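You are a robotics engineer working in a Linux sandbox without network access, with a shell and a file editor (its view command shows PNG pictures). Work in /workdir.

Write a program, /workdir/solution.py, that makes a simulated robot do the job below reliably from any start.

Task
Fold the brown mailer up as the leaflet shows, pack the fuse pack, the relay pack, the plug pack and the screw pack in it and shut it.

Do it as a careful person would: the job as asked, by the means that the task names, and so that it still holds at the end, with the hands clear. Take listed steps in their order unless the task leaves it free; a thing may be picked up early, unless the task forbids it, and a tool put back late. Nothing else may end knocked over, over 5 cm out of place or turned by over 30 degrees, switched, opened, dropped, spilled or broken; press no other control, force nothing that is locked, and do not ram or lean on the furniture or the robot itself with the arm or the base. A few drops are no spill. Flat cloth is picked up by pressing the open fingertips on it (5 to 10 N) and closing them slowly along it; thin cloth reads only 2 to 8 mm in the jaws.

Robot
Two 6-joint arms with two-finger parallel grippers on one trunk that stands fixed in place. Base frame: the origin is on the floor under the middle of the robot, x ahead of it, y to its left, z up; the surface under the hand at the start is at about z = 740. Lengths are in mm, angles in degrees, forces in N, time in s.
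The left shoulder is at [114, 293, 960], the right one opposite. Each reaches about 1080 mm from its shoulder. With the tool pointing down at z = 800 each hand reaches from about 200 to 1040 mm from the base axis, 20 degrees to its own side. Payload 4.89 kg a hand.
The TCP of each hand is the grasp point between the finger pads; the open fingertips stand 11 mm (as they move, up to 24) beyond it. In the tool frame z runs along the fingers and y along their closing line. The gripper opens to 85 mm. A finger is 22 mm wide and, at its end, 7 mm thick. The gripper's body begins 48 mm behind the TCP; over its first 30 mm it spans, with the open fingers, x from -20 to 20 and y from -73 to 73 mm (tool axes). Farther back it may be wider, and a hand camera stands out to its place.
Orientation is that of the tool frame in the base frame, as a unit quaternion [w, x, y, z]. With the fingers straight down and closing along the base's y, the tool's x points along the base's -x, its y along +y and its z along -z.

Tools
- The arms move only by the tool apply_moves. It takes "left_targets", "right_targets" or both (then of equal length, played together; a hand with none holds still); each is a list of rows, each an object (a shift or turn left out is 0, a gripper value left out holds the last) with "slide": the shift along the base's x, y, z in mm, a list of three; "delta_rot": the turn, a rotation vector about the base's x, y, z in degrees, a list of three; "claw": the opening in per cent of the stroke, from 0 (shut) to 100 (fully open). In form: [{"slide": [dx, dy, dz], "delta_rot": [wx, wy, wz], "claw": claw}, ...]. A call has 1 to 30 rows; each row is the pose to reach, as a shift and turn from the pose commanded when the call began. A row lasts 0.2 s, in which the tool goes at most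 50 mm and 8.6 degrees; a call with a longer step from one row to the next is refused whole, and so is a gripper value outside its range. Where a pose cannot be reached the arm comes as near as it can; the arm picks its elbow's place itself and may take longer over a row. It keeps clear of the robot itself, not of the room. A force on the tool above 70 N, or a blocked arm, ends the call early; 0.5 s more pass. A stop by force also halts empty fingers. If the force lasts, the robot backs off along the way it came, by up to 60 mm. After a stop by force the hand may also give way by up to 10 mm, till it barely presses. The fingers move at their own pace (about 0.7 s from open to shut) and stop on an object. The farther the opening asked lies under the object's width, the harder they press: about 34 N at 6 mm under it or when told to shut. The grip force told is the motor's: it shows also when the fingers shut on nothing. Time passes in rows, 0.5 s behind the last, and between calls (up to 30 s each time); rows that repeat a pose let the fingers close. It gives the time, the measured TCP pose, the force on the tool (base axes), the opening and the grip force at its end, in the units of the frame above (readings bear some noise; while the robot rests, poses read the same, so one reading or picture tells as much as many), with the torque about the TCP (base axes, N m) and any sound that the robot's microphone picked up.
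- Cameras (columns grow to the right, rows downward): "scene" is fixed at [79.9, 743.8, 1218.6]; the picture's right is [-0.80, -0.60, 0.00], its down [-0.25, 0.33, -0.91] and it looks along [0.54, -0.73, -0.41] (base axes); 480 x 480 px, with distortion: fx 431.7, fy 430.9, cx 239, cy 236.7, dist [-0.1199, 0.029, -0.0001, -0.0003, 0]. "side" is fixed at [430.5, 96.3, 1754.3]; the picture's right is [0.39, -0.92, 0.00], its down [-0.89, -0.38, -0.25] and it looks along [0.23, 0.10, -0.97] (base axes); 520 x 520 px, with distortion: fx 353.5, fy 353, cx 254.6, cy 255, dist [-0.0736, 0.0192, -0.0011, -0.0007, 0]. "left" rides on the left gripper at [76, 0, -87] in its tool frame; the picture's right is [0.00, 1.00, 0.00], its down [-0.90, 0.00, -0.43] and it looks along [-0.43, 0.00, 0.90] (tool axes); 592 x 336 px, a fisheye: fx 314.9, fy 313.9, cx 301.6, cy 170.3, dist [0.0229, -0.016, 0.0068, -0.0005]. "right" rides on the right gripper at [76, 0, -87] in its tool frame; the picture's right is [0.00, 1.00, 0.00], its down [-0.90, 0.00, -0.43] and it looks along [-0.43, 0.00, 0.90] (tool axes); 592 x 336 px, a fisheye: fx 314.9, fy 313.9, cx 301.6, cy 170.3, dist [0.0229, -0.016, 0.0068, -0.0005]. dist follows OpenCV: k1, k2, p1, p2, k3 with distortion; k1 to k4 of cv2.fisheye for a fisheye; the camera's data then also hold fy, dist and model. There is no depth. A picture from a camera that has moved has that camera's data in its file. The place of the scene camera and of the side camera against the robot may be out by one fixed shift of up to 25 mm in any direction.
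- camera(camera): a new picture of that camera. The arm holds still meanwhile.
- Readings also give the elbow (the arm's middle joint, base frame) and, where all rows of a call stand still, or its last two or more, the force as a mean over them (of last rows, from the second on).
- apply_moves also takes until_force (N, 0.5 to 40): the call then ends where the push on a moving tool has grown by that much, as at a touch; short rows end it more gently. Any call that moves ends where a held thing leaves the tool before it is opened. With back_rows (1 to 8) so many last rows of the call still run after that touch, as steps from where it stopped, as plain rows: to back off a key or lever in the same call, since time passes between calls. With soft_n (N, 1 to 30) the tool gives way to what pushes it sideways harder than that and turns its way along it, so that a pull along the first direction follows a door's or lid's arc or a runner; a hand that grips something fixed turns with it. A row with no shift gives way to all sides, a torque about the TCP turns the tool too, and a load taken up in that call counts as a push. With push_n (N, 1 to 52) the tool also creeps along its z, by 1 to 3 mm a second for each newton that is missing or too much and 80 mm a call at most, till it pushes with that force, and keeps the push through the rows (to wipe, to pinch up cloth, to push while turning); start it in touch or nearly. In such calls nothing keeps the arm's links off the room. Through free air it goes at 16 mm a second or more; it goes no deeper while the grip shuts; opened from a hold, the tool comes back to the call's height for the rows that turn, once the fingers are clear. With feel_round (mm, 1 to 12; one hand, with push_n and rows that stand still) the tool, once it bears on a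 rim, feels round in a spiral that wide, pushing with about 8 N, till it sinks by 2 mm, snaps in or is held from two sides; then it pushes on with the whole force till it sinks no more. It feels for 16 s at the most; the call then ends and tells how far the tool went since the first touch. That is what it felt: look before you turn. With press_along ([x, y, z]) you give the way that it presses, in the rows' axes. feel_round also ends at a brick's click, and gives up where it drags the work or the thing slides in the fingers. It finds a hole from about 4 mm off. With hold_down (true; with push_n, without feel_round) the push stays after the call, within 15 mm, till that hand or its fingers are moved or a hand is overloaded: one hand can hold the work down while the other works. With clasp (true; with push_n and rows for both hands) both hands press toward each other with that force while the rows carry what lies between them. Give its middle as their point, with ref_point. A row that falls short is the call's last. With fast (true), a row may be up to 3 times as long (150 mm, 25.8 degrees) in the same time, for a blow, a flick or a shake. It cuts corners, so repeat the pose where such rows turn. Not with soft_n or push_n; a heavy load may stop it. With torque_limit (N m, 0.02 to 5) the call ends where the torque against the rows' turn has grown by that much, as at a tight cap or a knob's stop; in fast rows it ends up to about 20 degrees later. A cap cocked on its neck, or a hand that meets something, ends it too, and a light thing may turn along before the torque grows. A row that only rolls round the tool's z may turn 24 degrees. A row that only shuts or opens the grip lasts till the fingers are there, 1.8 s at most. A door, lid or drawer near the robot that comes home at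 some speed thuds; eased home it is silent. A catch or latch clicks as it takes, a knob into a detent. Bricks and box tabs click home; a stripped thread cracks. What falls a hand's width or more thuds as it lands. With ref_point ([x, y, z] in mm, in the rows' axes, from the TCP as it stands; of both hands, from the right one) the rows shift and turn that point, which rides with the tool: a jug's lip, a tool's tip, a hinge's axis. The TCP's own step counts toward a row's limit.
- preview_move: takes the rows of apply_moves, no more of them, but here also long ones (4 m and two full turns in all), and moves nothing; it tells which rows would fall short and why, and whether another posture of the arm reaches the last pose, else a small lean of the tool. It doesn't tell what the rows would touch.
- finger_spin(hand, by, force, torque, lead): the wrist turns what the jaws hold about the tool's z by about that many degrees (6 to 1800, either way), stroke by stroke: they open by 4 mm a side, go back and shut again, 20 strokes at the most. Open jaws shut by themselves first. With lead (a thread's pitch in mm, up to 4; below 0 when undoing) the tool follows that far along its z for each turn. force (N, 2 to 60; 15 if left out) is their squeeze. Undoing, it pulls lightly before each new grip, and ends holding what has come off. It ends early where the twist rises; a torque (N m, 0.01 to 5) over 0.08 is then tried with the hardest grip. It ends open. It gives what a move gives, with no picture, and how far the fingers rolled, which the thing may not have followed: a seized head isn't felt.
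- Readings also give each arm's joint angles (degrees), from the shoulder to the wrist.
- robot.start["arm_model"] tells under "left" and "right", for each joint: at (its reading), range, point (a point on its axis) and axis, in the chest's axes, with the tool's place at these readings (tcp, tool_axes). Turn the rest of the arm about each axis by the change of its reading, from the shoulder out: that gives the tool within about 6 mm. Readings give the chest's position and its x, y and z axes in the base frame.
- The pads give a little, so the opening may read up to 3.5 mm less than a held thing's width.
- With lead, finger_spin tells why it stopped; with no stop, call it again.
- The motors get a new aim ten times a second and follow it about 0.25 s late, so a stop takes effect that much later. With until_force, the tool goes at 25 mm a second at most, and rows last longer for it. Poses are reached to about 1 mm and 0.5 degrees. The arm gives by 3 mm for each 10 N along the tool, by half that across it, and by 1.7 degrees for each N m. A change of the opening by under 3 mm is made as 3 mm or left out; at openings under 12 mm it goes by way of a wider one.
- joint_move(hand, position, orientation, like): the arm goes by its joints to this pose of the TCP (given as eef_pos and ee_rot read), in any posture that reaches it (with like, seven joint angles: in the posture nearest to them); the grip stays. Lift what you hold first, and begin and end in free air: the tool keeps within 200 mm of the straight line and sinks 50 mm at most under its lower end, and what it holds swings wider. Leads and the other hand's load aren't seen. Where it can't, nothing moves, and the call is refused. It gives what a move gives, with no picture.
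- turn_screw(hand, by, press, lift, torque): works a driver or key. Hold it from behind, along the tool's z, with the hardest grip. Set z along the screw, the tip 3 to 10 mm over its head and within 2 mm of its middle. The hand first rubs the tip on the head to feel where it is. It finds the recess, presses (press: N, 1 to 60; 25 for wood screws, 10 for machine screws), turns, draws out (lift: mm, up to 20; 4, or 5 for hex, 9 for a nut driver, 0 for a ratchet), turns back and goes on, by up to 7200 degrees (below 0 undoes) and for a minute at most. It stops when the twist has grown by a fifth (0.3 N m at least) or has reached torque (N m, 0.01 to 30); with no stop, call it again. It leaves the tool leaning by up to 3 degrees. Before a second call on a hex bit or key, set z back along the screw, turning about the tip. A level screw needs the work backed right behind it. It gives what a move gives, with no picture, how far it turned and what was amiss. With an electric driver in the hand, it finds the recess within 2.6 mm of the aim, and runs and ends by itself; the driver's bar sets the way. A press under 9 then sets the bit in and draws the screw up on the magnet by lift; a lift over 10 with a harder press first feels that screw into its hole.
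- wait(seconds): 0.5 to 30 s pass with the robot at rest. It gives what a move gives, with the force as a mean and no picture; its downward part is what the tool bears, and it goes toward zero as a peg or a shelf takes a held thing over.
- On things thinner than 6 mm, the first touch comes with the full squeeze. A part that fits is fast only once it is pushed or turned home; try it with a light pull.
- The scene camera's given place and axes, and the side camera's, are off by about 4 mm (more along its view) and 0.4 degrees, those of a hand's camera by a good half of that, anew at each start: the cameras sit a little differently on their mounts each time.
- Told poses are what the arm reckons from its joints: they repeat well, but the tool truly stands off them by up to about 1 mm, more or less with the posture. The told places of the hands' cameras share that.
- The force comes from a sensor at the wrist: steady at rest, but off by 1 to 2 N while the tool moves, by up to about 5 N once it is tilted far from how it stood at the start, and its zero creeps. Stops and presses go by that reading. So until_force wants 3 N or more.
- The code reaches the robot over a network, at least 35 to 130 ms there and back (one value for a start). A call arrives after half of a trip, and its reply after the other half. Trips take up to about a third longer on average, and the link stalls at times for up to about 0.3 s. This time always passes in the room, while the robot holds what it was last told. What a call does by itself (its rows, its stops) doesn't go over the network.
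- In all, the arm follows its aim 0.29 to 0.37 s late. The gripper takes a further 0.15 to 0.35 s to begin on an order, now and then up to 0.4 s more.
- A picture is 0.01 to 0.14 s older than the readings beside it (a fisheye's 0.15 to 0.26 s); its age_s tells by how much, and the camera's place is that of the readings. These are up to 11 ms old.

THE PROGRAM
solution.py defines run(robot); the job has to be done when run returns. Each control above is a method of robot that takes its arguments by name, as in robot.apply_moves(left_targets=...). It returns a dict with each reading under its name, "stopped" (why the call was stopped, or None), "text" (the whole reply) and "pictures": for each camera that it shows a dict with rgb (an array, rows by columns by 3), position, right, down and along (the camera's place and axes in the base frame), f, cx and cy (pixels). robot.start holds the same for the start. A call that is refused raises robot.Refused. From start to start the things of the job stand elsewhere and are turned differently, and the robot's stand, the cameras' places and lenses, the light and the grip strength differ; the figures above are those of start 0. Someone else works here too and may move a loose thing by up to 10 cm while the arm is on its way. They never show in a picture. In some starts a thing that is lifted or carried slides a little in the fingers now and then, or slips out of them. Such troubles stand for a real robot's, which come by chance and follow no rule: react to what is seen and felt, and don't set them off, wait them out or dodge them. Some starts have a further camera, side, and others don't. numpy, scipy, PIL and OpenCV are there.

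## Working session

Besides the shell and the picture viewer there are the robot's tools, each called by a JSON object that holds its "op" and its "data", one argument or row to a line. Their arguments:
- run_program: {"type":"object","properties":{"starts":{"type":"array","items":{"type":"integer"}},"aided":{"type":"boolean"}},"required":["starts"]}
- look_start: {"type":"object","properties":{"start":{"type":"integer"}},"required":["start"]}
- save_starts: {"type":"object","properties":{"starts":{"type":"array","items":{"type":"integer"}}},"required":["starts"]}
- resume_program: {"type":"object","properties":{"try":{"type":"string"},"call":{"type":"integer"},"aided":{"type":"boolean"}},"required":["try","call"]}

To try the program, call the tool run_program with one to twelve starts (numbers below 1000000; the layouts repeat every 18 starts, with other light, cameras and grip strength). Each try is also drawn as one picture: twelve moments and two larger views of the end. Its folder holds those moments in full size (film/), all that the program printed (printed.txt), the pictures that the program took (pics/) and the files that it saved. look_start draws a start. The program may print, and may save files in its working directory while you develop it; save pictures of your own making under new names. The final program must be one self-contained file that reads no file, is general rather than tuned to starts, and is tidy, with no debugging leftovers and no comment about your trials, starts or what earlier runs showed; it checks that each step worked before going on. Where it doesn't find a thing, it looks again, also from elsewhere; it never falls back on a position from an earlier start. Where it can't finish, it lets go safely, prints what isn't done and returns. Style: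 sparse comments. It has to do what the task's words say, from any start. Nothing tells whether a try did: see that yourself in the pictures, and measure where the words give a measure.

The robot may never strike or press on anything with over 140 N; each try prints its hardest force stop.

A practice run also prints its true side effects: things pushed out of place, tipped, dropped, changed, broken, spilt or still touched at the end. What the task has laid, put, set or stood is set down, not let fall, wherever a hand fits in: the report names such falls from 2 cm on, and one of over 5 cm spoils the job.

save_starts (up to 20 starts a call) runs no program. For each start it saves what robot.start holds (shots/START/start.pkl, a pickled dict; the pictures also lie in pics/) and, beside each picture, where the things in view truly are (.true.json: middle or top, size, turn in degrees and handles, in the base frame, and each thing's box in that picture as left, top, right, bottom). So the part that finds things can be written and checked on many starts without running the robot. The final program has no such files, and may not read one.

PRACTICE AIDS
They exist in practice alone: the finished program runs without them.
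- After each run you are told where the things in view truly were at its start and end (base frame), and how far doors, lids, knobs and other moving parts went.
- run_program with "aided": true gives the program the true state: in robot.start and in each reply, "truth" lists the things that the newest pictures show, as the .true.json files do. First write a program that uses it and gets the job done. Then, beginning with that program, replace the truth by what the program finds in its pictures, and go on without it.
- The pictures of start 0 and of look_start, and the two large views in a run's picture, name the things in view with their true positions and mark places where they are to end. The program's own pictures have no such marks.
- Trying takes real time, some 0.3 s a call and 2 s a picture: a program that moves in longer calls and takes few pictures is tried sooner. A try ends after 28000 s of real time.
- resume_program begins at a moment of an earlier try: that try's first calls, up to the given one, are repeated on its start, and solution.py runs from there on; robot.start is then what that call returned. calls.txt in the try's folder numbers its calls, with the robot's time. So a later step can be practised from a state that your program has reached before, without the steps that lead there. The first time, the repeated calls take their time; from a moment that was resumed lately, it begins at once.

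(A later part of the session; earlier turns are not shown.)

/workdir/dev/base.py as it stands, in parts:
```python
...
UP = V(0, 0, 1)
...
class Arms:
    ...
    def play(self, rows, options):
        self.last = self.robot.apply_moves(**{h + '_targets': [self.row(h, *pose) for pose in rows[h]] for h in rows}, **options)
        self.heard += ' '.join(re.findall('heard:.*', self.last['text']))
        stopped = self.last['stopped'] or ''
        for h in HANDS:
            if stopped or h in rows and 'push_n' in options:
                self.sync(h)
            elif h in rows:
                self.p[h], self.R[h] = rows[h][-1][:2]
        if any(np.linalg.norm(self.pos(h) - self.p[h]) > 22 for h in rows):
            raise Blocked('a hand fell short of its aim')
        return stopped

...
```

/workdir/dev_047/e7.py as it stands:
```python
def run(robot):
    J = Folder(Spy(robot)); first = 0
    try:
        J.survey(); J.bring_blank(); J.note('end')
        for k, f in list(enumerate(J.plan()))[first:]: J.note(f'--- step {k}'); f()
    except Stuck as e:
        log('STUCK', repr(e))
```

```bash
cd /workdir; cat dev/fold2.py
```

```text
STACKS = {'fuse': -29, 'relay': -29, 'plug': 29, 'screw': 29}
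# The least, the usual and the greatest angle of a crease after its step.
SQUARE = (83, 89, 95)
TUCKED = (70, 86, 110)
SPLAYED = (-90, -40, 30)


class Folder(Bench):
    """The steps of the leaflet. A side s is -1 or 1, and each side is worked by the hand that stands there."""

    def look(self, s, view=None, **expected):
        """Refit the mailer, its loose walls and the named creases on what one hand sees from its side."""
        A, h = self.A, HAND[s]
        views, back = [], []
        if view:
            way = [watch_pose(self.B, s)] + view(self.B, s)
            A.follow(h, way)
            views, back = self.snap(h), way[-2:0:-1]
        for out in (0, 70):
            A.follow(h, back + [watch_pose(self.B, s, out)])
            views, back = views + self.snap(h), []
            self.angles.update(expected)
            for name in expected:
                self.angles[name] = likeliest_angle(views, self.B, self.angles, name)
            if self.locate(views, free=sorted({'back', 'front', 'lid', *expected})):
                return views
        raise Stuck('the mailer does not look as it should')

    def fold(self, s, step, view=None, tries=3, **wanted):
        """Repeat a step till the named creases are seen to stand as wanted."""
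        for _ in range(tries):
            try:
                step(s)
            except Blocked:
                self.note('RETRY blocked')
                self.withdraw(s)
            self.look(s, view, **{name: usual for name, (_, usual, _) in wanted.items()})
            wrong = [name for name, (least, _, most) in wanted.items() if not least <= self.angles[name] <= most]
            if not wrong:
                return
            self.note(f'RETRY {wrong}')
        raise Stuck('a crease would not take its fold: ' + ', '.join(wrong))

    def let_go(self, s):
        A, h = self.A, HAND[s]
        A.sync(h)
        A.go(h, A.p[h] + UP * 28, None, A.gap(h) + 5 if A.gap(h) > 5 else None)
        A.sync(h)

    def withdraw(self, s):
        A, h = self.A, HAND[s]
        self.let_go(s)
        A.go(h, A.p[h] - A.R[h][:, 2] * 90, step=20)

    def over(self, pose, height):
        return above(pose, self.B.o[2] + height)

    def scoop(self, s, E, length, angle=0, gap=40, lead=-1, roll=8):
        """Get one finger below a panel's free edge. A flat panel is first lifted with the other finger's corner."""
        A, h = self.A, HAND[s]
        inward = E.M[:, 1]
        depth = (gap + 12) * sin(roll)
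        if angle > 14:
            under = scoop_pose(E, length - 2, angle - 6, -lead, -4 * lead, -roll * lead, depth, gap)
            A.follow(h, [self.over(shifted(under, -inward * 30), 100), shifted(under, -inward * 30), under])
            return E, angle - 6, depth
        first = scoop_pose(E, length, 0, lead, 5 * lead, 0, gap=gap)
        A.follow(h, [shifted(first, UP * 4 - inward * 6)], hold=1)
        self.touch(h, -UP, 7)
        rise = UP * (max(A.p[h][2] - first[0][2], -1.2) + .4)
        rest = A.force(h) @ inward
        for give in (2.2, 4, 6, 8):
            A.follow(h, [shifted(first, rise + inward * give)], step=5, hold=2)
            push = rest - A.force(h) @ inward
            if push > 2.5:
                break
        else:
            raise Blocked('the edge of a panel was not felt')
        self.note(f'edge {rise[2]:.1f} {give} {push:.1f}')
        E = Frame(E.o + inward * (give - push / 2.7) + rise, E.yaw)
        a = np.degrees(np.arcsin(depth / length))
        pose = lambda k, finger, yaw, d=0: scoop_pose(E, length - 2, a * k, finger, yaw * lead, -roll * k * lead, d, gap)
        A.follow(h, [pose(k, lead, 5) for k in (0, .25, .5, .75, 1)]
                 + [pose(1, lead, 2.5), pose(1, lead, 0), pose(1, -lead, -2, depth), pose(1, -lead, -4, depth)])
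        self.note('scooped')
        return E, a, depth

    def overbend(self, s, pose, start, goal, seconds, press=0):
        """Bend a crease far past square and dwell there: it then keeps about 0.6 of the bend."""
        way = [shifted(pose(a), -UP * press * np.interp(a, [goal - 25, goal], [0, 1])) for a in steps(start, goal, 8)[1:]]
        self.A.follow(HAND[s], way, hold=int(seconds * 5))
        self.note('overbent')

    def break_back_crease(self, s):
        """Hold the back wall flat and lift the floor, so that the lid's crease carries no load; then rock it back."""
        A = self.A
        if A.presses:
            self.withdraw(-1)
            self.stand_by(*HANDS)
        if self.angles.get('back', 0) < 8:
            self.angles = {}
            self.bring_blank()
        B = self.B
        E = Frame(B.P(0, WALL_V, 0), B.yaw)
        length = WALL_V + LID_V
        grip = press_pose(B, 0, 94, lean(-22, -36, -90))
        start = shifted(scoop_pose(E, length, 0, -1, -5, 0), -E.M[:, 1] * 6)
        A.move({'left': [self.over(grip, 120), shifted(grip, UP * 25), shifted(grip, UP)], 'right': [self.over(start, 120), self.over(start, 30)]})
        A.press('left', 24)
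        E, a0, depth = self.scoop(s, E, length, self.angles.get('back', 0), roll=14)
        pose = lambda a: scoop_pose(E, length - 2, a, 1, 4, 14, depth)
        A.follow('right', [pose(a) for a in (*steps(a0, 45, 3)[1:], *steps(45, 111, 7)[1:])], hold=20)
        self.note('up')
        A.follow('right', [pose(a) for a in steps(111, 60, 10)[1:]])
        R = lean(-20, 0, -90)
        side = lambda a: at(B, against(V(-180, WALL_V - 54 * cos(a), CARD + 54 * sin(a)), V(0, sin(a), cos(a)), R, 60), R, 60)
        self.let_go(-1)
        A.follow('left', [shifted(side(75), UP * 50 + B.M[:, 1] * 40)])
        A.move({'left': [side(a) for a in steps(75, 0, 6)], 'right': [pose(max(a - 15, 5)) for a in steps(75, 0, 6)]})
        A.go('right', A.p['right'] - B.M[:, 1] * 15 + UP * 5)
        A.press('left', 40)
        A.follow('right', [at(B, (50, -135, 90), lean(15), 30)])
        self.note('rocked')

    def set_back_wall(self, s):
        A, B = self.A, self.B
        pose = lambda a: back_wall_pose(B, a)
        entry = self.angles['back'] - 6
        if entry < 84:
            A.follow('right', [at(B, (195, 10, 80), lean(30)), at(B, (195, 70, 55), lean(45, -20)), shifted(pose(entry), B.M @ V(100, 0, 4)), pose(entry)])
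            self.note('entry')
            self.overbend(s, pose, entry, 160, 10, press=11)
            A.follow('right', [pose(a) for a in (*steps(160, 84, 10), 78)] + [shifted(pose(78), B.M @ d) for d in (V(8, 4, 28), V(110, 0, 32))])
            self.note('eased')
        push = lambda a: wall_pose(B, 1, a, 72, Rz(-15) @ lean(55, 15), True, 42)
        beside = shifted(push(120), B.M @ V(110, 0, 25))
        A.follow('right', [beside] + [push(a) for a in (120, 105, 98, 93, 89, 89, 110, 120)] + [beside])
        self.note('squared')

    def hold_corner(self):
        """The left hand moves from the side panel to the floor's back corner, out of the front wall's way."""
        A, B = self.A, self.B
        R = lean(-45, 12)
        grip = press_pose(B, -76, 27, R)
        self.let_go(-1)
        A.follow('left', [press_pose(B, -165, -10, R, z=30), press_pose(B, -100, 15, R, z=14), shifted(grip, UP * 8), shifted(grip, UP)])
        A.press('left', 40)

    def set_front_wall(self, s):
        A, B = self.A, self.B
        E = Frame(B.P(-44, -WALL_V, 0), B.yaw)
        def pose(a):
            k = np.interp(a, [40, 95], [0, 1])
            return scoop_pose(E, HEIGHT - np.interp(a, [15, 45, 90], [2, 1, 0]), a, 1, 4 * (1 - k), 8 + 4 * k, depth + 3 * k,
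                              40 * (1 - k), x=26 - 10 * k, front=np.interp(a, [100, 135], [0, 13]))
        push = lambda a: wall_pose(B, -1, a, 20, lean(15), True, 50)
        if self.angles['front'] < 90:
            start = shifted(scoop_pose(E, HEIGHT, 0, -1, -5, 0), -E.M[:, 1] * 6)
            A.follow('right', [at(B, (90, -100, 100), lean(10), 40), self.over(start, 70), self.over(start, 30)])
            E, a0, depth = self.scoop(s, E, HEIGHT, min(self.angles['front'], 45))
            A.follow('right', [pose(a) for a in steps(a0, 95, 5)[1:]])
            self.note('up')
            self.overbend(s, pose, 95, 160, 10, press=6)
            A.follow('right', [pose(a) for a in steps(160, 80, 10)] + [self.over(pose(80), 96)])
        A.follow('right', [self.over(push(112), 96)] + [push(a) for a in (112, 100, 95, 90, 90, 100)] + [self.over(push(100), 110)])
        self.note('front done')

    def hold_floor(self):
        A, B = self.A, self.B
        grip = floor_pose(B)
        A.follow('right', [back_off(grip, 110), shifted(grip, UP)])
        A.press('right', 24)
        self.let_go(-1)
        A.follow('left', [at(B, (-120, 0, 50), lean(-45, 10)), at(B, (-180, -20, 100), lean(-30))])
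        self.note('held')
        self.look(-1)

    def set_ears(self, s):
        A, B, h = self.A, self.B, HAND[s]
        for w in (-1, 1):
            pose = lambda a: ear_pose(B, s, w, a, EAR_U, *((29, 11, 45, 0) if w < 0 else (30, 16, 51, 10)))
            entry = shifted(pose(-62), B.M @ V(0, 6 * w, 0))
            A.follow(h, [back_off(entry, 90), entry] + [pose(a) for a in steps(-62, 90, 12)])
            self.note('ear 90')
            self.overbend(s, pose, 90, 146, 5)
            A.follow(h, [pose(a) for a in steps(146, 70, 12)[1:]] + [back_off(pose(70), 90)])
            self.note('ear done')

    def square_walls(self, s):
        """Folding the ears pushes the walls out; leaning walls would lift the ears into the side wall's way."""
        B = self.B
        for pose in (lambda a: back_wall_pose(B, a, s), lambda a: wall_pose(B, -1, a, 66 * s, lean(45 * s, 15), False)):
            beside = shifted(pose(72), B.M @ V(110 * s, 0, 30))
            self.A.follow(HAND[s], [beside] + [pose(a) for a in (72, 80, 86, 92, 92, 72)] + [beside])
            self.note('squared')

    def raise_side(self, s):
        """Break the side wall's crease, so that it stands high enough for a finger to get below it."""
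        A, B, h = self.A, self.B, HAND[s]
        E = Frame(B.P(s * SIDE_U, 0, 0), B.yaw + 90 * s)
        length = TAB_U - 1 - SIDE_U
        start = shifted(scoop_pose(E, length, 0, s, 5 * s, 0, gap=46), -E.M[:, 1] * 6)
        A.follow(h, [self.over(start, 130), self.over(start, 60)])
        E, a0, depth = self.scoop(s, E, length, self.angles.get('outer' + SIDE[s], 0), gap=46, lead=s, roll=12)
        pose = lambda a: scoop_pose(E, length - np.interp(a, [15, 45], [2, 1.5]), a, -s, -4 * s, -12 * s, depth, 46)
        A.follow(h, [pose(a) for a in steps(a0, 80, 5)[1:]], hold=15)
        self.note('side')
        away = shifted(pose(36), -E.M[:, 1] * 25)
        A.follow(h, [pose(a) for a in steps(80, 36, 12)[1:]] + [away, shifted(away, UP * 70)])
        self.note('eased')

    def latch(self, s):
        """Squeeze the inner wall against the ears, then drag it down and wiggle it till its tabs click into the floor."""
        A, h = self.A, HAND[s]
        A.heard = ''
        for lower in (6, 10, 13, 8, 12):
            pose = lambda bend: shifted(roll_pose(self.B, s, 90, bend), -UP * np.interp(bend, [162, 172], [0, lower]))
            for bends in ((162,), (165, 168), (171, 174), (177, 180)):
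                A.follow(h, [pose(bend) for bend in bends], hold=1)
            self.note(f'bent {A.last[h + "_gripper_force"]}')
            p, R, _ = pose(180)
            for z, yaw in ((5, 0), (9, 0), (11, 3), (12, -3)):
                A.go(h, p - UP * z, Rz(yaw) @ R, step=3, hold=1)
                self.note(f'dragged {z}')
                if 'click' in A.heard:
                    A.go(h, p, R, 24)
                    return
            self.note('RETRY latch')
            A.go(h, p, R, 24)
        raise Stuck('the tabs of a side wall did not click home')

    def roll_side(self, s):
        A, B, h = self.A, self.B, HAND[s]
        pose = lambda *k: roll_pose(B, s, *k)
        entry = pose(min(self.angles['outer' + SIDE[s]] - 4, 34), 0, 0)
        A.follow(h, [self.over(back_off(entry, 75), 150), back_off(entry, 75), entry])
        self.note('entry')
        A.follow(h, [pose(*k, 0) for k in ((50, 2), (60, 5), (70, 8), (80, 11), (90, 15), (90, 30), (90, 42))])
        A.follow(h, [pose(90, 42 + gap / 5, gap) for gap in steps(0, 56, 9)[1:]], hold=2)
        self.note('opened')
        A.follow(h, [pose(90, k) for k in steps(52, 156, 10)[1:]], hold=1)
        self.latch(s)
        top = lambda z, gap: at(B, (s * 89.5, -16, z), lean(0, 3), gap)
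        A.follow(h, [top(74, 24)] + [top(74, 0)] * 3 + [top(65, 0)])
        A.press(h, 22)
        self.note('seated')
        self.let_go(s)
        self.angles.update({name + SIDE[s]: 90 for name in ('fear', 'bear', 'top', 'inner')})

    def hold_wall(self, s):
        """One hand takes over holding the box down, on a finished side wall, and the other lets go."""
        A, B = self.A, self.B
        grip = wall_top_pose(B, s)
        A.follow(HAND[s], [shifted(grip, B.M @ V(s * 20, -10, 40)), shifted(grip, UP * 12), shifted(grip, UP * 2)])
        A.press(HAND[s], 34)
        self.note('held')
        if HAND[-s] in A.presses:
            self.withdraw(-s)
        self.look(-s)

    def release(self, s):
        self.withdraw(s)
        self.look(s)
        self.stand_by(*HANDS)

    def stow(self, name):
        """Set a pack on the floor of the box or on the pack that lies there."""
        A, u = self.A, STACKS[name]
        for _ in range(6):
            h = self.grasp(name, 2 if self.boxed(self.packs[name]) else 8)
            B, pack = self.B, self.packs[name]
            s = 1 if self.hand_for(pack) == 'right' else -1
            if not h:
                self.rise(HANDS, 130)
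                self.look(s)
                if self.boxed(pack):
                    return
                break
            s = 1 if h == 'right' else -1
            held = lambda u, v, z: pack_pose(B.P(u, v, z + PACK_HEIGHT / 2), B.yaw + 90, PACK_HEIGHT, pack.size[1])
            if self.boxed(pack):
                way = [self.over((A.p[h], None, None), 72)]
            else:
                out, ahead, _ = B.inv(pack.place)
                lifted = A.p[h] + UP * 34
                way = [(lifted, None, None)] + [held(s * 210, ahead, 34)] * (ahead > 40 and abs(out) < 210)
                way += [held(s * 200, -10, 34), held(s * 150, -10, 80), held(u, -4, 80)]
            set_down = self.deliver(h, pack, way + [held(u, 2, 62), held(u, 2, 45)], 6)
            self.note('set down')
            A.follow(h, [self.over((A.p[h], None, None), 84), held(u, -12, 100)])
            views = self.snap(h) + self.look(s)
            if set_down and self.boxed(pack):
                self.note('stowed', find_pack(views, name, self.B, self.angles))
                return
            seen = find_pack(views, name, self.B, self.angles)
            self.note('SLIP seen', seen)
            if seen:
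                self.packs[name] = seen
            else:
                self.hunt(name)
        raise Stuck(f'the {name} pack could not be put in the box')

    def set_wing(self, s):
        A, B, h = self.A, self.B, HAND[s]
        pose = lambda a: ear_pose(B, s, 1, a, WING_U, 38, 112, 58, 6)
        A.follow(h, [at(B, (s * 185, -10, 140), lean(50 * s)), back_off(pose(-25), 45)] + [pose(a) for a in steps(-25, 90, 12)])
        self.note('wing 90')
        self.overbend(s, pose, 90, 160, 8)
        A.follow(h, [pose(a) for a in steps(160, 76, 12)[1:]] + [back_off(pose(76), 60)])
        self.note('wing done')

    def break_flap(self, s):
        A, B, h = self.A, self.B, HAND[s]
        pose = lambda flap, gap, depth=30: flap_pinch_pose(B, s, flap, gap, depth, 20 * s)
        start = self.angles.get('flap', 0)
        A.follow(h, [at(B, (s * 150, 0, 240), lean(0, 0, 90 * s), 30), pose(start, 30, -20), pose(start, 30)])
        A.go(h, gap=0)
        self.note('pinched')
        A.follow(h, [pose(a, 0) for a in steps(start, 78, 8)[1:]], hold=15)
        self.note('bent')
        A.follow(h, [pose(a, 0) for a in steps(78, 45, 8)[1:]])
        A.go(h, gap=30)
        A.follow(h, [pose(45, 30, -15), at(B, (s * 135, -20, 225), lean(0, 10, 90 * s), 30)])
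        self.note('flap done')

    def shut_lid(self, s):
        """Hold the flap curled under the lid till it is past the front wall, then push the lid home."""
        A, B, h = self.A, self.B, HAND[s]
        u, lid = 10 * s, self.angles['lid']
        aside = lambda u, gap: at(B, (u, 0, 235), lean(0, 10, 90 * s), gap)
        if lid < 60:
            pose = lambda *k: corner_pose(B, s, *k, u)
            lid = lid if lid > 12 else 0
            entry = pose(lid, 35)
            A.follow(h, [aside(s * 135, entry[2]), aside(u, entry[2]), shifted(entry, UP * 25), entry])
            self.note('entry')
            for a, b in ((35, 75), (75, 112)):
                A.follow(h, [pose(lid, f) for f in steps(a, b, 7)[1:]], hold=2)
            self.note('flap in')
            A.follow(h, [pose(t, 112) for t in steps(lid, 65, 4)[1:]], hold=1)
            self.note('lid 65')
            A.follow(h, [lid_pose(B, s, 65 + 3 * k, 41 + 25 * k, u) for k in steps(0, 1, .2)[1:]], hold=1)
        else:
            A.follow(h, [aside(s * 135, 66), aside(u, 66), lid_pose(B, s, 55, 66, u)])
        A.follow(h, [lid_pose(B, s, t, 66, u, np.interp(t, [68, 90], [70, 80])) for t in steps(68, 92, 4)[1:]], hold=25)
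        self.note('down')
        A.follow(h, [shifted(lid_pose(B, s, 90, 66, u, 80), UP * z) for z in (3, 8, 15, 25, 40, 70)])
        self.note('lifted')

    def plan(self):
        """Each entry: what it does, the method and its arguments."""
        fold = lambda *a, **k: partial(self.fold, *a, **k)
        def side(s):
            outer = 'outer' + SIDE[s]
            return [(f'raise the {HAND[s]} side', fold(s, self.raise_side, **{outer: (27, 36, 70)})),
                    (f'roll the {HAND[s]} side in', fold(s, self.roll_side, tries=1, **{outer: (80, 90, 100)}))]
        return [('find the things', self.survey),
                ('break the back crease', fold(1, self.break_back_crease, back=(32, 52, 95))),
                ('raise the back wall', fold(1, self.set_back_wall, back=SQUARE, bearL=SPLAYED, bearR=SPLAYED)),
                (None, self.hold_corner),
                ('raise the front wall', fold(1, self.set_front_wall, front=SQUARE, fearL=SPLAYED, fearR=SPLAYED)),
                ('fold the right ears in', fold(1, self.set_ears, fearR=TUCKED, bearR=TUCKED)),
                (None, self.hold_floor),
                ('fold the left ears in', fold(-1, self.set_ears, fearL=TUCKED, bearL=TUCKED)),
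                (None, fold(-1, self.square_walls, back=SQUARE, front=SQUARE)),
                *side(-1),
                (None, partial(self.hold_wall, -1)),
                *side(1),
                (None, partial(self.release, -1)),
                *[(f'pack the {name} pack', partial(self.stow, name)) for name in PACKS],
                (None, partial(self.look, -1)),
                (None, partial(self.hold_wall, -1)),
                ('fold the right wing in', fold(1, self.set_wing, top_view, wingR=(80, 91, 125))),
                (None, partial(self.hold_wall, 1)),
                ('fold the left wing in', fold(-1, self.set_wing, top_view, wingL=(80, 91, 125))),
                ('bend the tuck flap', fold(-1, self.break_flap, top_view, flap=(25, 42, 90))),
                ('shut the lid', fold(-1, self.shut_lid, low_view, lid=(85, 89, 100), flap=(75, 90, 125))),
                (None, partial(self.release, 1))]

    def give_up(self):
        """Set down what is held, and take both hands off the work."""
        actions = [partial(self.set_down, self.carried, 50)] if self.carried else []
        actions += [partial(self.withdraw, s) for s, h in HAND.items() if self.A.pos(h)[2] < self.B.o[2] + 220]
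        for action in actions + [partial(self.stand_by, *HANDS)]:
            try:
                action()
            except (Stuck, self.A.robot.Refused) as trouble:
                print('While letting go:', trouble)


def run(robot):
    job = Folder(robot)
    todo = job.plan()
    try:
        while todo:
            job.note(f'--- step {len(job.plan()) - len(todo)}')
            todo[0][1]()
            todo.pop(0)
        print('The mailer is folded, packed and shut.')
    except Exception as trouble:
        print(f'Stopped: {trouble}. Not done:', ', '.join(what for what, _ in todo if what) or 'the last look at the box')
        job.give_up()
```

```bash
cd /workdir; cat dev/dbg.py dev/e7.py dev/dbg.sh dev/res.sh dev/mk.sh dev/off.sh dev/S dev/L dev/summ.py; cat dev/mock.py dev/o3.py
```

```text
import pickle, time as _time
np.set_printoptions(precision=1, suppress=True, linewidth=200)
def log(*a):
    with open('log.txt', 'a') as f: print(*a, file=f)
def short(n):
    w = n[13:].split()
    if w[0] in ('left', 'right'):
        return {'front ear': 'fear', 'back ear': 'bear', 'outer wall': 'outer', 'wall top': 'top', 'inner wall': 'inner', 'lid wing': 'wing'}[' '.join(w[1:])] + w[0][0].upper()
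    return {'front': 'front', 'back': 'back', 'lid': 'lid', 'tuck': 'flap'}[w[0]]
class Spy:
    def __init__(s, robot):
        s.r, s.start, s.Refused, s.n, s.T, s.t = robot, robot.start, robot.Refused, 0, {}, 0
        s.keep(robot.start)
    def keep(s, r):
        s.t = r.get('t', s.t)
        for t in r.get('truth') or []: s.T[t['name']] = t
        return r
    def __getattr__(s, name):
        def call(**k):
            s.n += 1; r = s.keep(getattr(s.r, name)(**k))
            if r.get('stopped') and ('until_force' not in k or 'limit' in r['stopped'] or s.n < 20): log('   STOP' if 'until_force' not in k or 'limit' in r['stopped'] else '   touch', s.n + BASE[0], r['stopped'][:110])
            return r
        return call
SEEN = {}
def note(self, tag, B=None, angles=None):
    A = self.A; T = A.robot.T; s = ''; m = T.get('brown mailer')
    true = {short(n): t['now'] for n, t in T.items() if 'now' in t}
    if isinstance(B, Pack):
        q = T.get(B.name + ' pack')
        s += f" h{B.size[2]} m{B.miss:.1f} " + (f"err {B.place - q['centre']} {wrap(B.yaw - q['yaw'], 180):.0f}" if q else f'{B.place}')
    elif B is not None:
        s += f" err {(B.o - m['centre']) @ B.M + (0, 0, 1.3)} {wrap(B.yaw - m['yaw']):.1f}" if m else f' at {B.o} {B.yaw:.1f}'
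        s += ''.join(f" {n}={a:.0f}" + (f"/{true[n]:.0f}" if n in true else '') for n, a in angles.items() if abs(a - SEEN.get('a' + n, 0)) >= 2 and not SEEN.update({'a' + n: a}) or abs(a - true.get(n, a)) > 4)
    else:
        B = self.B
        s += ''.join(f" {n}={a:.0f}" for n, a in sorted(true.items()) if abs(a - SEEN.get(n, 0)) >= 2 and not SEEN.update({n: a}))
        if m:
            d = B.inv(V(*m['centre']))
            if np.abs(d[:2]).max() > 1.6 or abs(wrap(m['yaw'] - B.yaw)) > 1 or m['tilt'] > 1: s += f" | box {d} {wrap(m['yaw'] - B.yaw):.0f} t{m['tilt']}"
        for h in HANDS:
            tip = A.tips(h)
            if np.abs(tip - SEEN.get(h, 0)).max() > 1.5: SEEN[h] = tip; s += f" | {h[0]} {B.inv(tip).round().astype(int)} F{(B.M.T @ A.force(h)).round().astype(int)} g{A.gap(h):.0f}"
        if A.heard != SEEN.get('heard', ''): s += ' ' + A.heard[len(SEEN.get('heard', '')):]; SEEN['heard'] = A.heard
    log(f"[{A.robot.n + BASE[0]} {A.robot.t:.0f}s]", tag, s)
    if isinstance(A.robot, Spy): pickle.dump({k: v for k, v in self.__dict__.items() if k != 'A'} | dict(B=(self.B.o, self.B.yaw), packs={n: p and p.__dict__ for n, p in self.packs.items()}, cmd=(A.p, A.R), presses=A.presses), open(f'st{A.robot.n + BASE[0]:03d}.pkl', 'wb'))
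Bench.note = note
BASE = [0]
def restore(J, run, call):
    st = pickle.load(open(f'/workdir/runs/{run}/st{call:03d}.pkl', 'rb')); BASE[0] = call
    J.A.p, J.A.R = st.pop('cmd'); J.A.presses = st.pop('presses', {}); J.__dict__.update(st); J.B = Frame(*st['B']); J.packs = {n: p and Pack(**p) for n, p in st['packs'].items()}
import traceback
def run(robot, resume=None, first=0, last=99):
    J = Folder(Spy(robot))
    if resume: restore(J, *resume)
    try:
        for k, (what, f) in list(enumerate(J.plan()))[first:last]: J.note(f'--- step {k}'); f()
        J.note('DONE')
    except Exception as e:
        log('STUCK', repr(e), *traceback.format_exc().splitlines()[-5:-1:2])
#!/bin/bash
cd /workdir; dev/mk.sh dev/model.py dev/paths.py dev/see.py dev/job.py dev/fold2.py dev/dbg.py dev/e7.py "$@"
#!/bin/bash
# res.sh RUN CALL FIRST [LAST]
echo "run = partial(run, resume=('$1', $2), first=$3, last=${4:-99})" > /workdir/dev/e9.py
cd /workdir; dev/mk.sh dev/model.py dev/paths.py dev/see.py dev/job.py dev/fold2.py dev/dbg.py dev/e7.py dev/e9.py
#!/bin/bash
cd /workdir; cat dev/base.py "$@" > solution.py
#!/bin/bash
cd /workdir; cat dev/base.py dev/model.py dev/geo.py "$@" > /tmp/off.py; python3 /tmp/off.py
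#!/usr/bin/env python3
# compact summary of runs: anomalies only
import sys, glob, re, os
runs = sorted(os.listdir('/workdir/runs'))
ns = sys.argv[1:] or [runs[-1][:3]]
for d in sorted(sum((glob.glob(f'/workdir/runs/{n}*') for n in ns), [])):
    if not os.path.exists(d + '/log.txt'): print(d, 'no log'); continue
    L = open(d + '/log.txt').read().splitlines(); step = '-'; shares = []
    print('==', os.path.basename(d), L[-1][:14], *[l.split('] ')[1].split('|')[0] for l in L if 'limits' in l])
    for l in L:
        m = re.search(r'--- step (\S+)', l)
        if m: step = m.group(1)
        bad = re.search('STUCK|RETRY|SLIP|MOVED|Error', l) or 'STOP' in l and 'held thing' not in l or re.search(r'dragged (15|17|19|21)', l)
        m = re.search(r'share (\S+) spread (\S+)(?:\s+err \[([^\]]*)\] (\S+))?', l)
        if m:
            shares.append(float(m.group(1)))
            bad = bad or shares[-1] < .75 or 'search=True' in l and len(shares) > 1
            if m.group(3): bad = bad or max(map(abs, map(float, m.group(3).split()[:2]))) > 2.5 or abs(float(m.group(4))) > 1.6
        m = re.search(r'box \[([^\]]*)\] (\S+) t(\d+)', l)
        if m and step not in '-0' and '---' not in l: bad = bad or max(map(abs, map(float, m.group(1).split()[:2]))) > 5 or abs(float(m.group(2))) > 3 or int(m.group(3)) > 2
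        m = re.search(r'(at \d+|stowed) .*err \[([^\]]*)\]', l)
        if m: bad = bad or max(map(abs, map(float, m.group(2).split()))) > (5 if 'stowed' in l else 3)
        if re.search(r'(at \d+|stowed)', l) and ' h' not in l: bad = True
        if bad: print(f' {step:>2}', l[:170])
    if shares: print('    shares', min(shares), sorted(shares)[len(shares) // 2])
#!/bin/bash
# show logs of the last run call (all of its starts), or of the run named
n=${1:-$(ls /workdir/runs | tail -1 | cut -c1-3)}
for d in /workdir/runs/$n*; do echo "== $d"; cat $d/log.txt; done
import json,pickle,glob,numpy as np
for s in range(18):
    d=pickle.load(open(f'shots/{s}/start.pkl','rb'))
    T={}
    for f in glob.glob(f'shots/{s}/pics/*.true.json'):
        for t in json.load(open(f))['things']: T[t['name']]=t
    print('==',s,list(d['pictures']),d['left_eef_pos'],d['right_eef_pos'], d['chest position'])
    for n,t in T.items():
        if 'moves' not in t: print('   ',n,t.get('centre',t.get('top')),t['size'],t['yaw'])
import sys
def m2q(R):
    q = Rotation.from_matrix(R).as_quat(); return [q[3], q[0], q[1], q[2]]
class Mock:
    def __init__(s, n=3):
        s.start = pickle.load(open(f'/workdir/shots/{n}/start.pkl', 'rb')); s.st = dict(s.start); s.path = []; s.qs = {}; s.t = 0
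        s.cmd = {h: [np.array(s.st[h + '_eef_pos']), Rotation.from_quat(np.roll(s.st[h + '_ee_rot'], -1)).as_matrix(), 85.2] for h in HANDS}
    def reply(s, stopped=None):
        r = dict(s.st, stopped=stopped, text='', t=s.t)
        for h, (p, R, g) in s.cmd.items():
            r[h + '_eef_pos'] = list(p); r[h + '_ee_rot'] = m2q(R); r[h + '_finger_gap'] = g
        return r
    def apply_moves(s, left_targets=None, right_targets=None, **kw):
        base = {h: list(v) for h, v in s.cmd.items()}
        rows = dict(left=left_targets, right=right_targets); n = len(left_targets or right_targets)
        if 'until_force' in kw: n = max(1, int(n * .6))
        for i in range(n):
            for h in HANDS:
                if rows[h]:
                    w = rows[h][i]
                    s.cmd[h] = [base[h][0] + w['slide'], turned(w['delta_rot']) @ base[h][1], w['claw'] * .852 if 'claw' in w else s.cmd[h][2]]
            s.path.append({h: tuple(v) for h, v in s.cmd.items()})
        s.t += .2 * n + .7
        return s.reply('touch' if 'until_force' in kw else None)
    def wait(s, seconds): s.t += seconds; return s.reply()
    def flush(s, tag, B, ang=None, lim=8, skip=(), quiet=False):
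        el = {h: 999 for h in HANDS}; q5 = {h: [] for h in HANDS}; q7 = {h: [] for h in HANDS}; q6 = {h: [] for h in HANDS}; aa = g = 999; low = 999; cl = {}; err = 0; prev = getattr(s, 'prev', None); em = 0; far = 0
        for k, w in enumerate(s.path):
            key = [np.r_[w[h][0], w[h][1].ravel()].round(2).tolist() for h in HANDS]
            if key == prev: continue
            out = []
            for i, h in enumerate(HANDS):
                s.qs[h], e = ik(h, w[h][0], w[h][1], s.qs.get(h)); q = s.qs[h]; err = max(err, e); out.append(arm(h, q))
                el[h] = min(el[h], q[3]); em = max(em, q[3]); q5[h].append(q[4]); q6[h].append(q[5]); q7[h].append(q[6]); low = min(low, (out[-1][:, 2] - out[-1][:, 3]).min() - 740)
                far = max(far, (out[-1][:, 0] + out[-1][:, 3]).max() - B.o[0])
                if ang is not None and (prev is None or key[i] != prev[i]):
                    for n, v in clear(B, w[h], ang, lim).items():
                        n = h[0] + '.' + n.replace('+', '').replace('-', '')
                        if not any(re.search(x, n) for x in skip): cl[n] = min(cl.get(n, 99), v)
            prev = key
            aa = min(aa, (np.linalg.norm(out[0][:, None, :3] - out[1][None, :, :3], axis=-1) - out[0][:, None, 3] - out[1][None, :, 3]).min())
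            if np.linalg.norm(w['left'][0] - w['right'][0]) < 260 and k % 2 == 0: g = min(g, gg(B, w['left'], w['right'])[0])
        s.prev = prev
        rng = lambda v: f'{min(v):.0f}..{max(v):.0f}' if v else ''
        if s.path and quiet:
            w = [f'el {min(el.values()):.0f}'] * bool(min(el.values()) < 25) + [f'em {em:.0f}'] * bool(em > 140) + [f'aa {aa:.0f}'] * bool(aa < 30) + [f'gg {g}'] * bool(g < 15) + [f'low {low:.0f}'] * bool(low < 25) + [f'ERR {err:.0f}'] * bool(err > .5) + [f"far {far:.0f}"] * bool(far > 270)
            w += [f'q7 {rng(q7[h])}' for h in HANDS if q7[h] and np.abs(q7[h]).max() > 165] + [f'q5 {rng(q5[h])}' for h in HANDS if q5[h] and (max(q5[h]) > 235 or min(q5[h]) < 20)] + [f'q6 {rng(q6[h])}' for h in HANDS if q6[h] and (max(q6[h]) > 165 or min(q6[h]) < 15)]
            if w or cl: print(f'{s.t:.0f}s {tag}:', *w, fmt(cl))
        elif s.path: print(f"{s.t:.0f}s {tag}: el {el['left']:.0f}/{el['right']:.0f}<{em:.0f} q5 {rng(q5['left'])}/{rng(q5['right'])} q6 {rng(q6['left'])}/{rng(q6['right'])} q7 {rng(q7['left'])}/{rng(q7['right'])} aa {aa:.0f} gg {g} low {low:.0f}", f'ERR {err:.0f}' if err > .5 else '', fmt(cl))
        s.path = []
def log(*a): print(*a)
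import os
def stepname():
    f = sys._getframe(2)
    while f.f_code.co_name in ('look', 'locate', 'scoop', 'overbend', 'set_down', 'deliver'): f = f.f_back
    return f.f_code.co_name
CHECK = {('set_back_wall', 'entry'), ('hold_floor', 'held'), ('roll_side', 'entry'), ('hold_wall', 'held'), ('stow', 'over'), ('stow', 'stowed'), ('break_flap', 'pinched'), ('shut_lid', 'entry'), ('set_front_wall', 'edge'), ('raise_side', 'edge'), ('set_ears', 'ear 90'), ('set_wing', 'wing 90')}
def note(self, tag, *a):
    n = stepname(); chk = tag == 'look' or (n, tag) in CHECK or (n, tag.split()[0]) in CHECK
    self.A.robot.flush(n + ' ' + tag, self.B, self.angles if chk and CL else None, quiet=True, skip=('(pad|back):floor',))
def locate(self, views, **k): self.note('look'); return True
def grasp(self, name, tries=0):
    p = self.packs[name]; h = HANDS[int(p.place[1] < 0)]; self.A.follow(h, [pack_pose(p.place, p.yaw, 17, p.size[1])]); self.A.robot.path.clear(); return h
def force(self, h): Arms.n += 1; return V(0, 0, 0) if Arms.n % 2 else -5 * unit(J.B.o - self.pos(h))
Arms.n = 0; Arms.force = force
Arms.heard = property(lambda s: 'click', lambda s, x: None)
Bench.note = note; Bench.locate = locate; Bench.snap = lambda *a: []; Bench.grasp = grasp; find_pack = lambda *a: None; Bench.bring_blank = lambda s: None
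likeliest_angle = lambda v, B, a, n: a[n]
for x, y, yaw in eval(os.environ.get('AT', '[(635, -10, -90)]')):
    CL = not os.environ.get('AT'); print('---', x, y, yaw)
    r = Mock(); J = Folder(r); J.B = Frame((x, y, 740), yaw); J.views_from(CLOSE_SURVEY, x, y); r.path.clear()
    J.packs = {n: Pack(n, V(650, 350 * s, 748), 40 * s, (*PACKS[n][:2], 17), 0) for n, s in zip(PACKS, (1, 1, -1, -1))}
    for _, f in J.plan()[1:]: f(); J.angles.setdefault('front', 0); J.angles.setdefault('lid', 0)
```

```bash
cd /workdir; python3 - <<'E'
import re
p='dev/fold2.py'; s=open(p).read()
old="""                lifted = A.p[h] + UP * 34
                way = [(lifted, None, None)] + [held(s * 210, ahead, 34)] * (ahead > 40 and abs(out) < 210)
"""
new="""                way = [(A.p[h] + UP * 34, None, None)]
                if ahead > 40 and abs(out) < 210:
                    way.append(held(s * 210, ahead, 34))
"""
assert old in s
open(p,'w').write(s.replace(old,new))
p='dev/base.py'; s=open(p).read()
s=s.replace("**options)\n    def press","**options)\n\n    def press")
open(p,'w').write(s)
E
time dev/off.sh dev/paths.py dev/see.py dev/job.py dev/fold2.py dev/mock.py dev/o3.py 2>&1 | cut -c1-220
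```

```text
--- 635 -10 -90
18s break_back_crease edge 2.1 2.2 4.9: far 293 
20s break_back_crease scooped: far 293 
31s break_back_crease up: far 293 
43s break_back_crease rocked: far 293 
51s set_back_wall entry: far 308 r.pad:bearR=4 r.link:table=5 r.pad:back=5 r.back:bearR=6 r.link:wingR=7 r.back:back=7 r.back:lid=8
67s set_back_wall overbent: far 304 
92s set_front_wall edge 2.1 2.2 4.6: r.pad:front=0 l.back:outerL=4 r.back:front=5 l.plug:wingL=8
128s set_ears ear 90: em 146 r.pad:fearR=0 r.back:fearR=0 r.link:fearR=0 r.pad:outerR=4 r.back:outerR=4
144s set_ears ear 90: far 305 r.pad:bearR=0 r.back:bearR=0 r.link:bearR=2 r.back:outerR=6 r.pad:outerR=7
164s hold_floor held: r.link:bearR=7 l.plug:wingL=8
174s set_ears ear 90: em 145 l.pad:fearL=0 l.back:fearL=0 l.link:fearL=0 l.pad:outerL=4 l.back:outerL=4
190s set_ears ear 90: far 305 l.pad:bearL=0 l.back:bearL=0 l.link:bearL=2 l.back:outerL=6 l.pad:outerL=7
222s raise_side edge 2.1 2.2 5.0: l.pad:innerL=0 l.back:innerL=5
238s roll_side entry: l.back:innerL=7
251s latch bent 0.1: gg 14 
265s hold_wall held: l.pad:topL=2 l.pad:outerL=3 l.pad:innerL=4 l.pad:fearL=7
275s raise_side edge 2.1 2.2 5.0: r.pad:innerR=0 r.back:innerR=5
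291s roll_side entry: r.back:innerR=7
389s hold_wall held: l.pad:topL=2 l.pad:outerL=3 l.pad:innerL=4 l.pad:fearL=7
396s set_wing wing 90: r.pad:wingR=0 r.back:wingR=0
422s hold_wall held: r.pad:topR=2 r.pad:outerR=3 r.pad:innerR=4 r.pad:fearR=7
434s set_wing wing 90: l.pad:wingL=0 l.back:wingL=0
477s shut_lid entry: l.pad:flap=1 l.back:flap=3
real	0m21.488s
user	0m21.588s
sys	0m0.057s
```

```bash
cd /workdir; dev/dbg.sh
```

```text
(no output)
```

{"op": "run_program", "data": {
  "starts": [19,27,34],
  "aided": true
}}

```text
start 19: the program ran to its end; ended at 783 s after 391 calls; force stops 1, the hardest at 70 N; side effects: none; picture: runs/050_start19/film.png
truly, at the start (base frame, mm): brown mailer middle [616.0, 5.0, 741.0], turned -178.0 degrees; fuse pack middle [524.0, 243.0, 748.0], turned -22.0 degrees; brown mailer inside top [616.0, 1.0, 743.0], turned -178.0 degrees; relay pack middle [605.0, 209.0, 748.0], turned -85.0 degrees; plug pack middle [595.0, -318.0, 748.0], turned 100.0 degrees; screw pack middle [591.0, -455.0, 748.0], turned -178.0 degrees; brown mailer tuck flap middle [623.0, -239.0, 741.0], turned to -0.0 degrees (shut 90.0, open 0.0); brown mailer lid middle [621.0, -161.0, 741.0], turned to -0.0 degrees (shut 90.0, open 0.0); brown mailer left lid wing middle [724.0, -158.0, 741.0], turned to 0.0 degrees (shut 90.0, open 0.0); brown mailer right lid wing middle [517.0, -164.0, 741.0], turned to 0.0 degrees (shut 90.0, open 0.0); brown mailer back wall middle [618.0, -79.0, 741.0], turned to -0.0 degrees (shut 90.0, open 0.0); brown mailer left back ear middle [732.0, -74.0, 741.0], turned to 0.0 degrees (shut 90.0, open 0.0); brown mailer left front ear middle [727.0, 90.0, 741.0], turned to -0.0 degrees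 (shut 90.0, open 0.0); brown mailer front wall middle [614.0, 88.0, 741.0], turned to 0.0 degrees (shut 90.0, open 0.0); brown mailer right back ear middle [505.0, -81.0, 741.0], turned to 0.0 degrees (shut 90.0, open 0.0); brown mailer right front ear middle [500.0, 84.0, 741.0], turned to -0.0 degrees (shut 90.0, open 0.0)
truly, at the end (base frame, mm): brown mailer middle [592.0, 6.0, 741.0], turned -90.0 degrees; fuse pack middle [593.0, 36.0, 751.0], turned 0.0 degrees; brown mailer inside top [596.0, 6.0, 743.0], turned -90.0 degrees; relay pack middle [593.0, 36.0, 768.0], turned 0.0 degrees; plug pack middle [593.0, -22.0, 751.0], turned -180.0 degrees; screw pack middle [594.0, -23.0, 768.0], turned -180.0 degrees; brown mailer left lid wing middle [590.0, 87.0, 816.0], turned to 91.0 degrees (shut 90.0, open 0.0); brown mailer left wall top middle [592.0, 96.0, 800.0], turned to 93.5 degrees (shut 90.0, open 0.0); brown mailer right lid wing middle [590.0, -76.0, 816.0], turned to 90.0 degrees (shut 90.0, open 0.0); brown mailer right wall top middle [592.0, -84.0, 800.0], turned to 93.0 degrees (shut 90.0, open 0.0); brown mailer left outer wall middle [592.0, 99.0, 771.0], turned to 89.5 degrees (shut 90.0, open 0.0); brown mailer left front ear middle [561.0, 96.0, 770.0], turned to 89.5 degrees (shut 90.0, open 0.0); brown mailer left inner wall middle [592.0, 92.0, 771.0], turned to 85.8 degrees (shut 90.0, open 0.0); brown mailer left back ear middle [621.0, 96.0, 769.0], turned to 89.5 degrees (shut 90.0, open 0.0); brown mailer right outer wall middle [592.0, -88.0, 771.0], turned to 89.5 degrees (shut 90.0, open 0.0); brown mailer right front ear middle [562.0, -84.0, 770.0], turned to 89.5 degrees (shut 90.0, open 0.0)
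truly, parts that move: brown mailer tuck flap turns from 90 (shut) to 0 (open) degrees: -0 at the start, -0 to 111.6 on the way, 32.6 at the end; brown mailer lid turns from 90 (shut) to 0 (open) degrees: -0 at the start, -2.6 to 91.5 on the way, 51.4 at the end; brown mailer left lid wing turns from 90 (shut) to 0 (open) degrees: 0 at the start, 0 to 154.6 on the way, 91 at the end; brown mailer right lid wing turns from 90 (shut) to 0 (open) degrees: 0 at the start, 0 to 152.3 on the way, 90 at the end; brown mailer back wall turns from 90 (shut) to 0 (open) degrees: -0 at the start, -0 to 161.6 on the way, 91 at the end; brown mailer left back ear turns from 90 (shut) to 0 (open) degrees: 0 at the start, -75.6 to 145.9 on the way, 89.5 at the end; brown mailer left front ear turns from 90 (shut) to 0 (open) degrees: -0 at the start, -72.5 to 144.1 on the way, 89.5 at the end; brown mailer front wall turns from 90 (shut) to 0 (open) degrees: 0 at the start, 0 to 159.2 on the way, 90 at the end

start 27: the program ran to its end; ended at 725 s after 380 calls; force stops 0; side effects: none; picture: runs/050_start27/film.png
truly, at the start (base frame, mm): brown mailer middle [563.0, 103.0, 741.0], turned -113.0 degrees; fuse pack middle [601.0, 422.0, 748.0], turned 176.0 degrees; brown mailer inside top [566.0, 102.0, 743.0], turned -113.0 degrees; relay pack middle [730.0, 314.0, 748.0], turned 90.0 degrees; plug pack middle [602.0, -226.0, 748.0], turned -131.0 degrees; screw pack middle [627.0, -142.0, 748.0], turned 125.0 degrees; brown mailer right inner wall middle [490.0, -70.0, 741.0], turned to 0.0 degrees (shut 90.0, open 0.0); brown mailer right wall top middle [503.0, -40.0, 741.0], turned to 0.0 degrees (shut 90.0, open 0.0); brown mailer right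 back ear middle [595.0, -33.0, 741.0], turned to 0.0 degrees (shut 90.0, open 0.0); brown mailer right outer wall middle [515.0, -10.0, 741.0], turned to -0.0 degrees (shut 90.0, open 0.0); brown mailer right lid wing middle [676.0, -56.0, 741.0], turned to 0.0 degrees (shut 90.0, open 0.0); brown mailer left inner wall middle [635.0, 277.0, 741.0], turned to 0.0 degrees (shut 90.0, open 0.0); brown mailer left wall top middle [623.0, 247.0, 741.0], turned to 0.0 degrees (shut 90.0, open 0.0); brown mailer left front ear middle [531.0, 240.0, 741.0], turned to -0.0 degrees (shut 90.0, open 0.0); brown mailer left outer wall middle [610.0, 217.0, 741.0], turned to -0.0 degrees (shut 90.0, open 0.0); brown mailer right front ear middle [443.0, 30.0, 741.0], turned to -0.0 degrees (shut 90.0, open 0.0)
truly, at the end (base frame, mm): brown mailer middle [593.0, -1.0, 741.0], turned -87.0 degrees; fuse pack middle [593.0, 28.0, 751.0], turned -177.0 degrees; brown mailer inside top [597.0, -1.0, 743.0], turned -87.0 degrees; relay pack middle [592.0, 28.0, 768.0], turned -177.0 degrees; plug pack middle [596.0, -30.0, 751.0], turned -177.0 degrees; screw pack middle [595.0, -31.0, 768.0], turned -177.0 degrees; brown mailer right wall top middle [598.0, -91.0, 800.0], turned to 93.5 degrees (shut 90.0, open 0.0); brown mailer left wall top middle [588.0, 89.0, 800.0], turned to 93.8 degrees (shut 90.0, open 0.0); brown mailer right front ear middle [568.0, -93.0, 770.0], turned to 89.5 degrees (shut 90.0, open 0.0); brown mailer right outer wall middle [599.0, -95.0, 771.0], turned to 89.5 degrees (shut 90.0, open 0.0); brown mailer left outer wall middle [588.0, 92.0, 771.0], turned to 89.5 degrees (shut 90.0, open 0.0); brown mailer right lid wing middle [598.0, -83.0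, 778.0], turned to 90.4 degrees (shut 90.0, open 0.0); brown mailer left front ear middle [557.0, 87.0, 770.0], turned to 89.5 degrees (shut 90.0, open 0.0); brown mailer right inner wall middle [598.0, -88.0, 771.0], turned to 85.8 degrees (shut 90.0, open 0.0); brown mailer left lid wing middle [589.0, 80.0, 778.0], turned to 90.1 degrees (shut 90.0, open 0.0); brown mailer left inner wall middle [588.0, 85.0, 771.0], turned to 85.5 degrees (shut 90.0, open 0.0)
truly, parts that move: brown mailer right inner wall turns from 90 (shut) to 0 (open) degrees: 0 at the start, 0 to 108 on the way, 85.8 at the end; brown mailer right wall top turns from 90 (shut) to 0 (open) degrees: 0 at the start, 0 to 99.3 on the way, 93.5 at the end; brown mailer right back ear turns from 90 (shut) to 0 (open) degrees: 0 at the start, -75.9 to 144.5 on the way, 89.5 at the end; brown mailer right outer wall turns from 90 (shut) to 0 (open) degrees: -0 at the start, -0 to 90.4 on the way, 89.5 at the end; brown mailer right lid wing turns from 90 (shut) to 0 (open) degrees: 0 at the start, 0 to 153.3 on the way, 90.4 at the end; brown mailer left inner wall turns from 90 (shut) to 0 (open) degrees: 0 at the start, -0.1 to 100.5 on the way, 85.5 at the end; brown mailer left wall top turns from 90 (shut) to 0 (open) degrees: 0 at the start, -0.8 to 99.3 on the way, 93.8 at the end; brown mailer left front ear turns from 90 (shut) to 0 (open) degrees: -0 at the start, -71.8 to 142.8 on the way, 89.5 at the end

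start 34: the program ran to its end; ended at 783 s after 407 calls; force stops 0; side effects: none; picture: runs/050_start34/film.png
truly, at the start (base frame, mm): brown mailer middle [812.0, -57.0, 741.0], turned 74.0 degrees; fuse pack middle [550.0, 203.0, 748.0], turned 59.0 degrees; brown mailer inside top [808.0, -55.0, 743.0], turned 74.0 degrees; relay pack middle [824.0, 231.0, 748.0], turned 13.0 degrees; plug pack middle [594.0, -241.0, 748.0], turned 154.0 degrees; screw pack middle [628.0, -437.0, 748.0], turned -165.0 degrees; brown mailer right lid wing middle [681.0, 89.0, 741.0], turned to 0.0 degrees (shut 90.0, open 0.0); brown mailer left inner wall middle [760.0, -237.0, 741.0], turned to 0.0 degrees (shut 90.0, open 0.0); brown mailer right back ear middle [765.0, 75.0, 741.0], turned to 0.0 degrees (shut 90.0, open 0.0); brown mailer left wall top middle [769.0, -206.0, 741.0], turned to 0.0 degrees (shut 90.0, open 0.0); brown mailer left back ear middle [701.0, -143.0, 741.0], turned to 0.0 degrees (shut 90.0, open 0.0); brown mailer lid middle [653.0, -10.0, 741.0], turned to -0.0 degrees (shut 90.0, open 0.0); brown mailer tuck flap middle [578.0, 11.0, 741.0], turned to -0.0 degrees (shut 90.0, open 0.0); brown mailer left lid wing middle [624.0, -110.0, 741.0], turned to 0.0 degrees (shut 90.0, open 0.0); brown mailer left outer wall middle [778.0, -175.0, 741.0], turned to -0.0 degrees (shut 90.0, open 0.0); brown mailer right wall top middle [855.0, 93.0, 741.0], turned to 0.0 degrees (shut 90.0, open 0.0)
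truly, at the end (base frame, mm): brown mailer middle [620.0, -11.0, 741.0], turned -87.0 degrees; fuse pack middle [619.0, 18.0, 751.0], turned 3.0 degrees; brown mailer inside top [624.0, -11.0, 743.0], turned -87.0 degrees; relay pack middle [620.0, 19.0, 768.0], turned 3.0 degrees; plug pack middle [622.0, -39.0, 751.0], turned -177.0 degrees; screw pack middle [622.0, -40.0, 768.0], turned -177.0 degrees; brown mailer right wall top middle [625.0, -101.0, 800.0], turned to 93.0 degrees (shut 90.0, open 0.0); brown mailer right front ear middle [595.0, -103.0, 770.0], turned to 89.5 degrees (shut 90.0, open 0.0); brown mailer left wall top middle [616.0, 79.0, 800.0], turned to 93.0 degrees (shut 90.0, open 0.0); brown mailer right outer wall middle [625.0, -104.0, 771.0], turned to 89.5 degrees (shut 90.0, open 0.0); brown mailer right lid wing middle [625.0, -93.0, 777.0], turned to 89.9 degrees (shut 90.0, open 0.0); brown mailer right inner wall middle [625.0, -97.0, 771.0], turned to 86.3 degrees (shut 90.0, open 0.0); brown mailer right back ear middle [655.0, -99.0, 769.0], turned to 89.5 degrees (shut 90.0, open 0.0); brown mailer left outer wall middle [615.0, 82.0, 771.0], turned to 89.5 degrees (shut 90.0, open 0.0); brown mailer left front ear middle [585.0, 77.0, 770.0], turned to 89.5 degrees (shut 90.0, open 0.0); brown mailer left lid wing middle [617.0, 71.0, 777.0], turned to 90.3 degrees (shut 90.0, open 0.0)
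truly, parts that move: brown mailer right lid wing turns from 90 (shut) to 0 (open) degrees: 0 at the start, 0 to 152.4 on the way, 89.9 at the end; brown mailer left inner wall turns from 90 (shut) to 0 (open) degrees: 0 at the start, -0.1 to 109.2 on the way, 86.3 at the end; brown mailer right back ear turns from 90 (shut) to 0 (open) degrees: 0 at the start, -75.7 to 145.6 on the way, 89.5 at the end; brown mailer left wall top turns from 90 (shut) to 0 (open) degrees: 0 at the start, -0.8 to 99.2 on the way, 93 at the end; brown mailer left back ear turns from 90 (shut) to 0 (open) degrees: 0 at the start, -75.7 to 147.6 on the way, 89.5 at the end; brown mailer lid turns from 90 (shut) to 0 (open) degrees: -0 at the start, -2.2 to 90.5 on the way, 90.5 at the end; brown mailer tuck flap turns from 90 (shut) to 0 (open) degrees: -0 at the start, -0.2 to 107.9 on the way, 89.1 at the end; brown mailer left lid wing turns from 90 (shut) to 0 (open) degrees: 0 at the start, 0 to 153.1 on the way, 90.3 at the end
```

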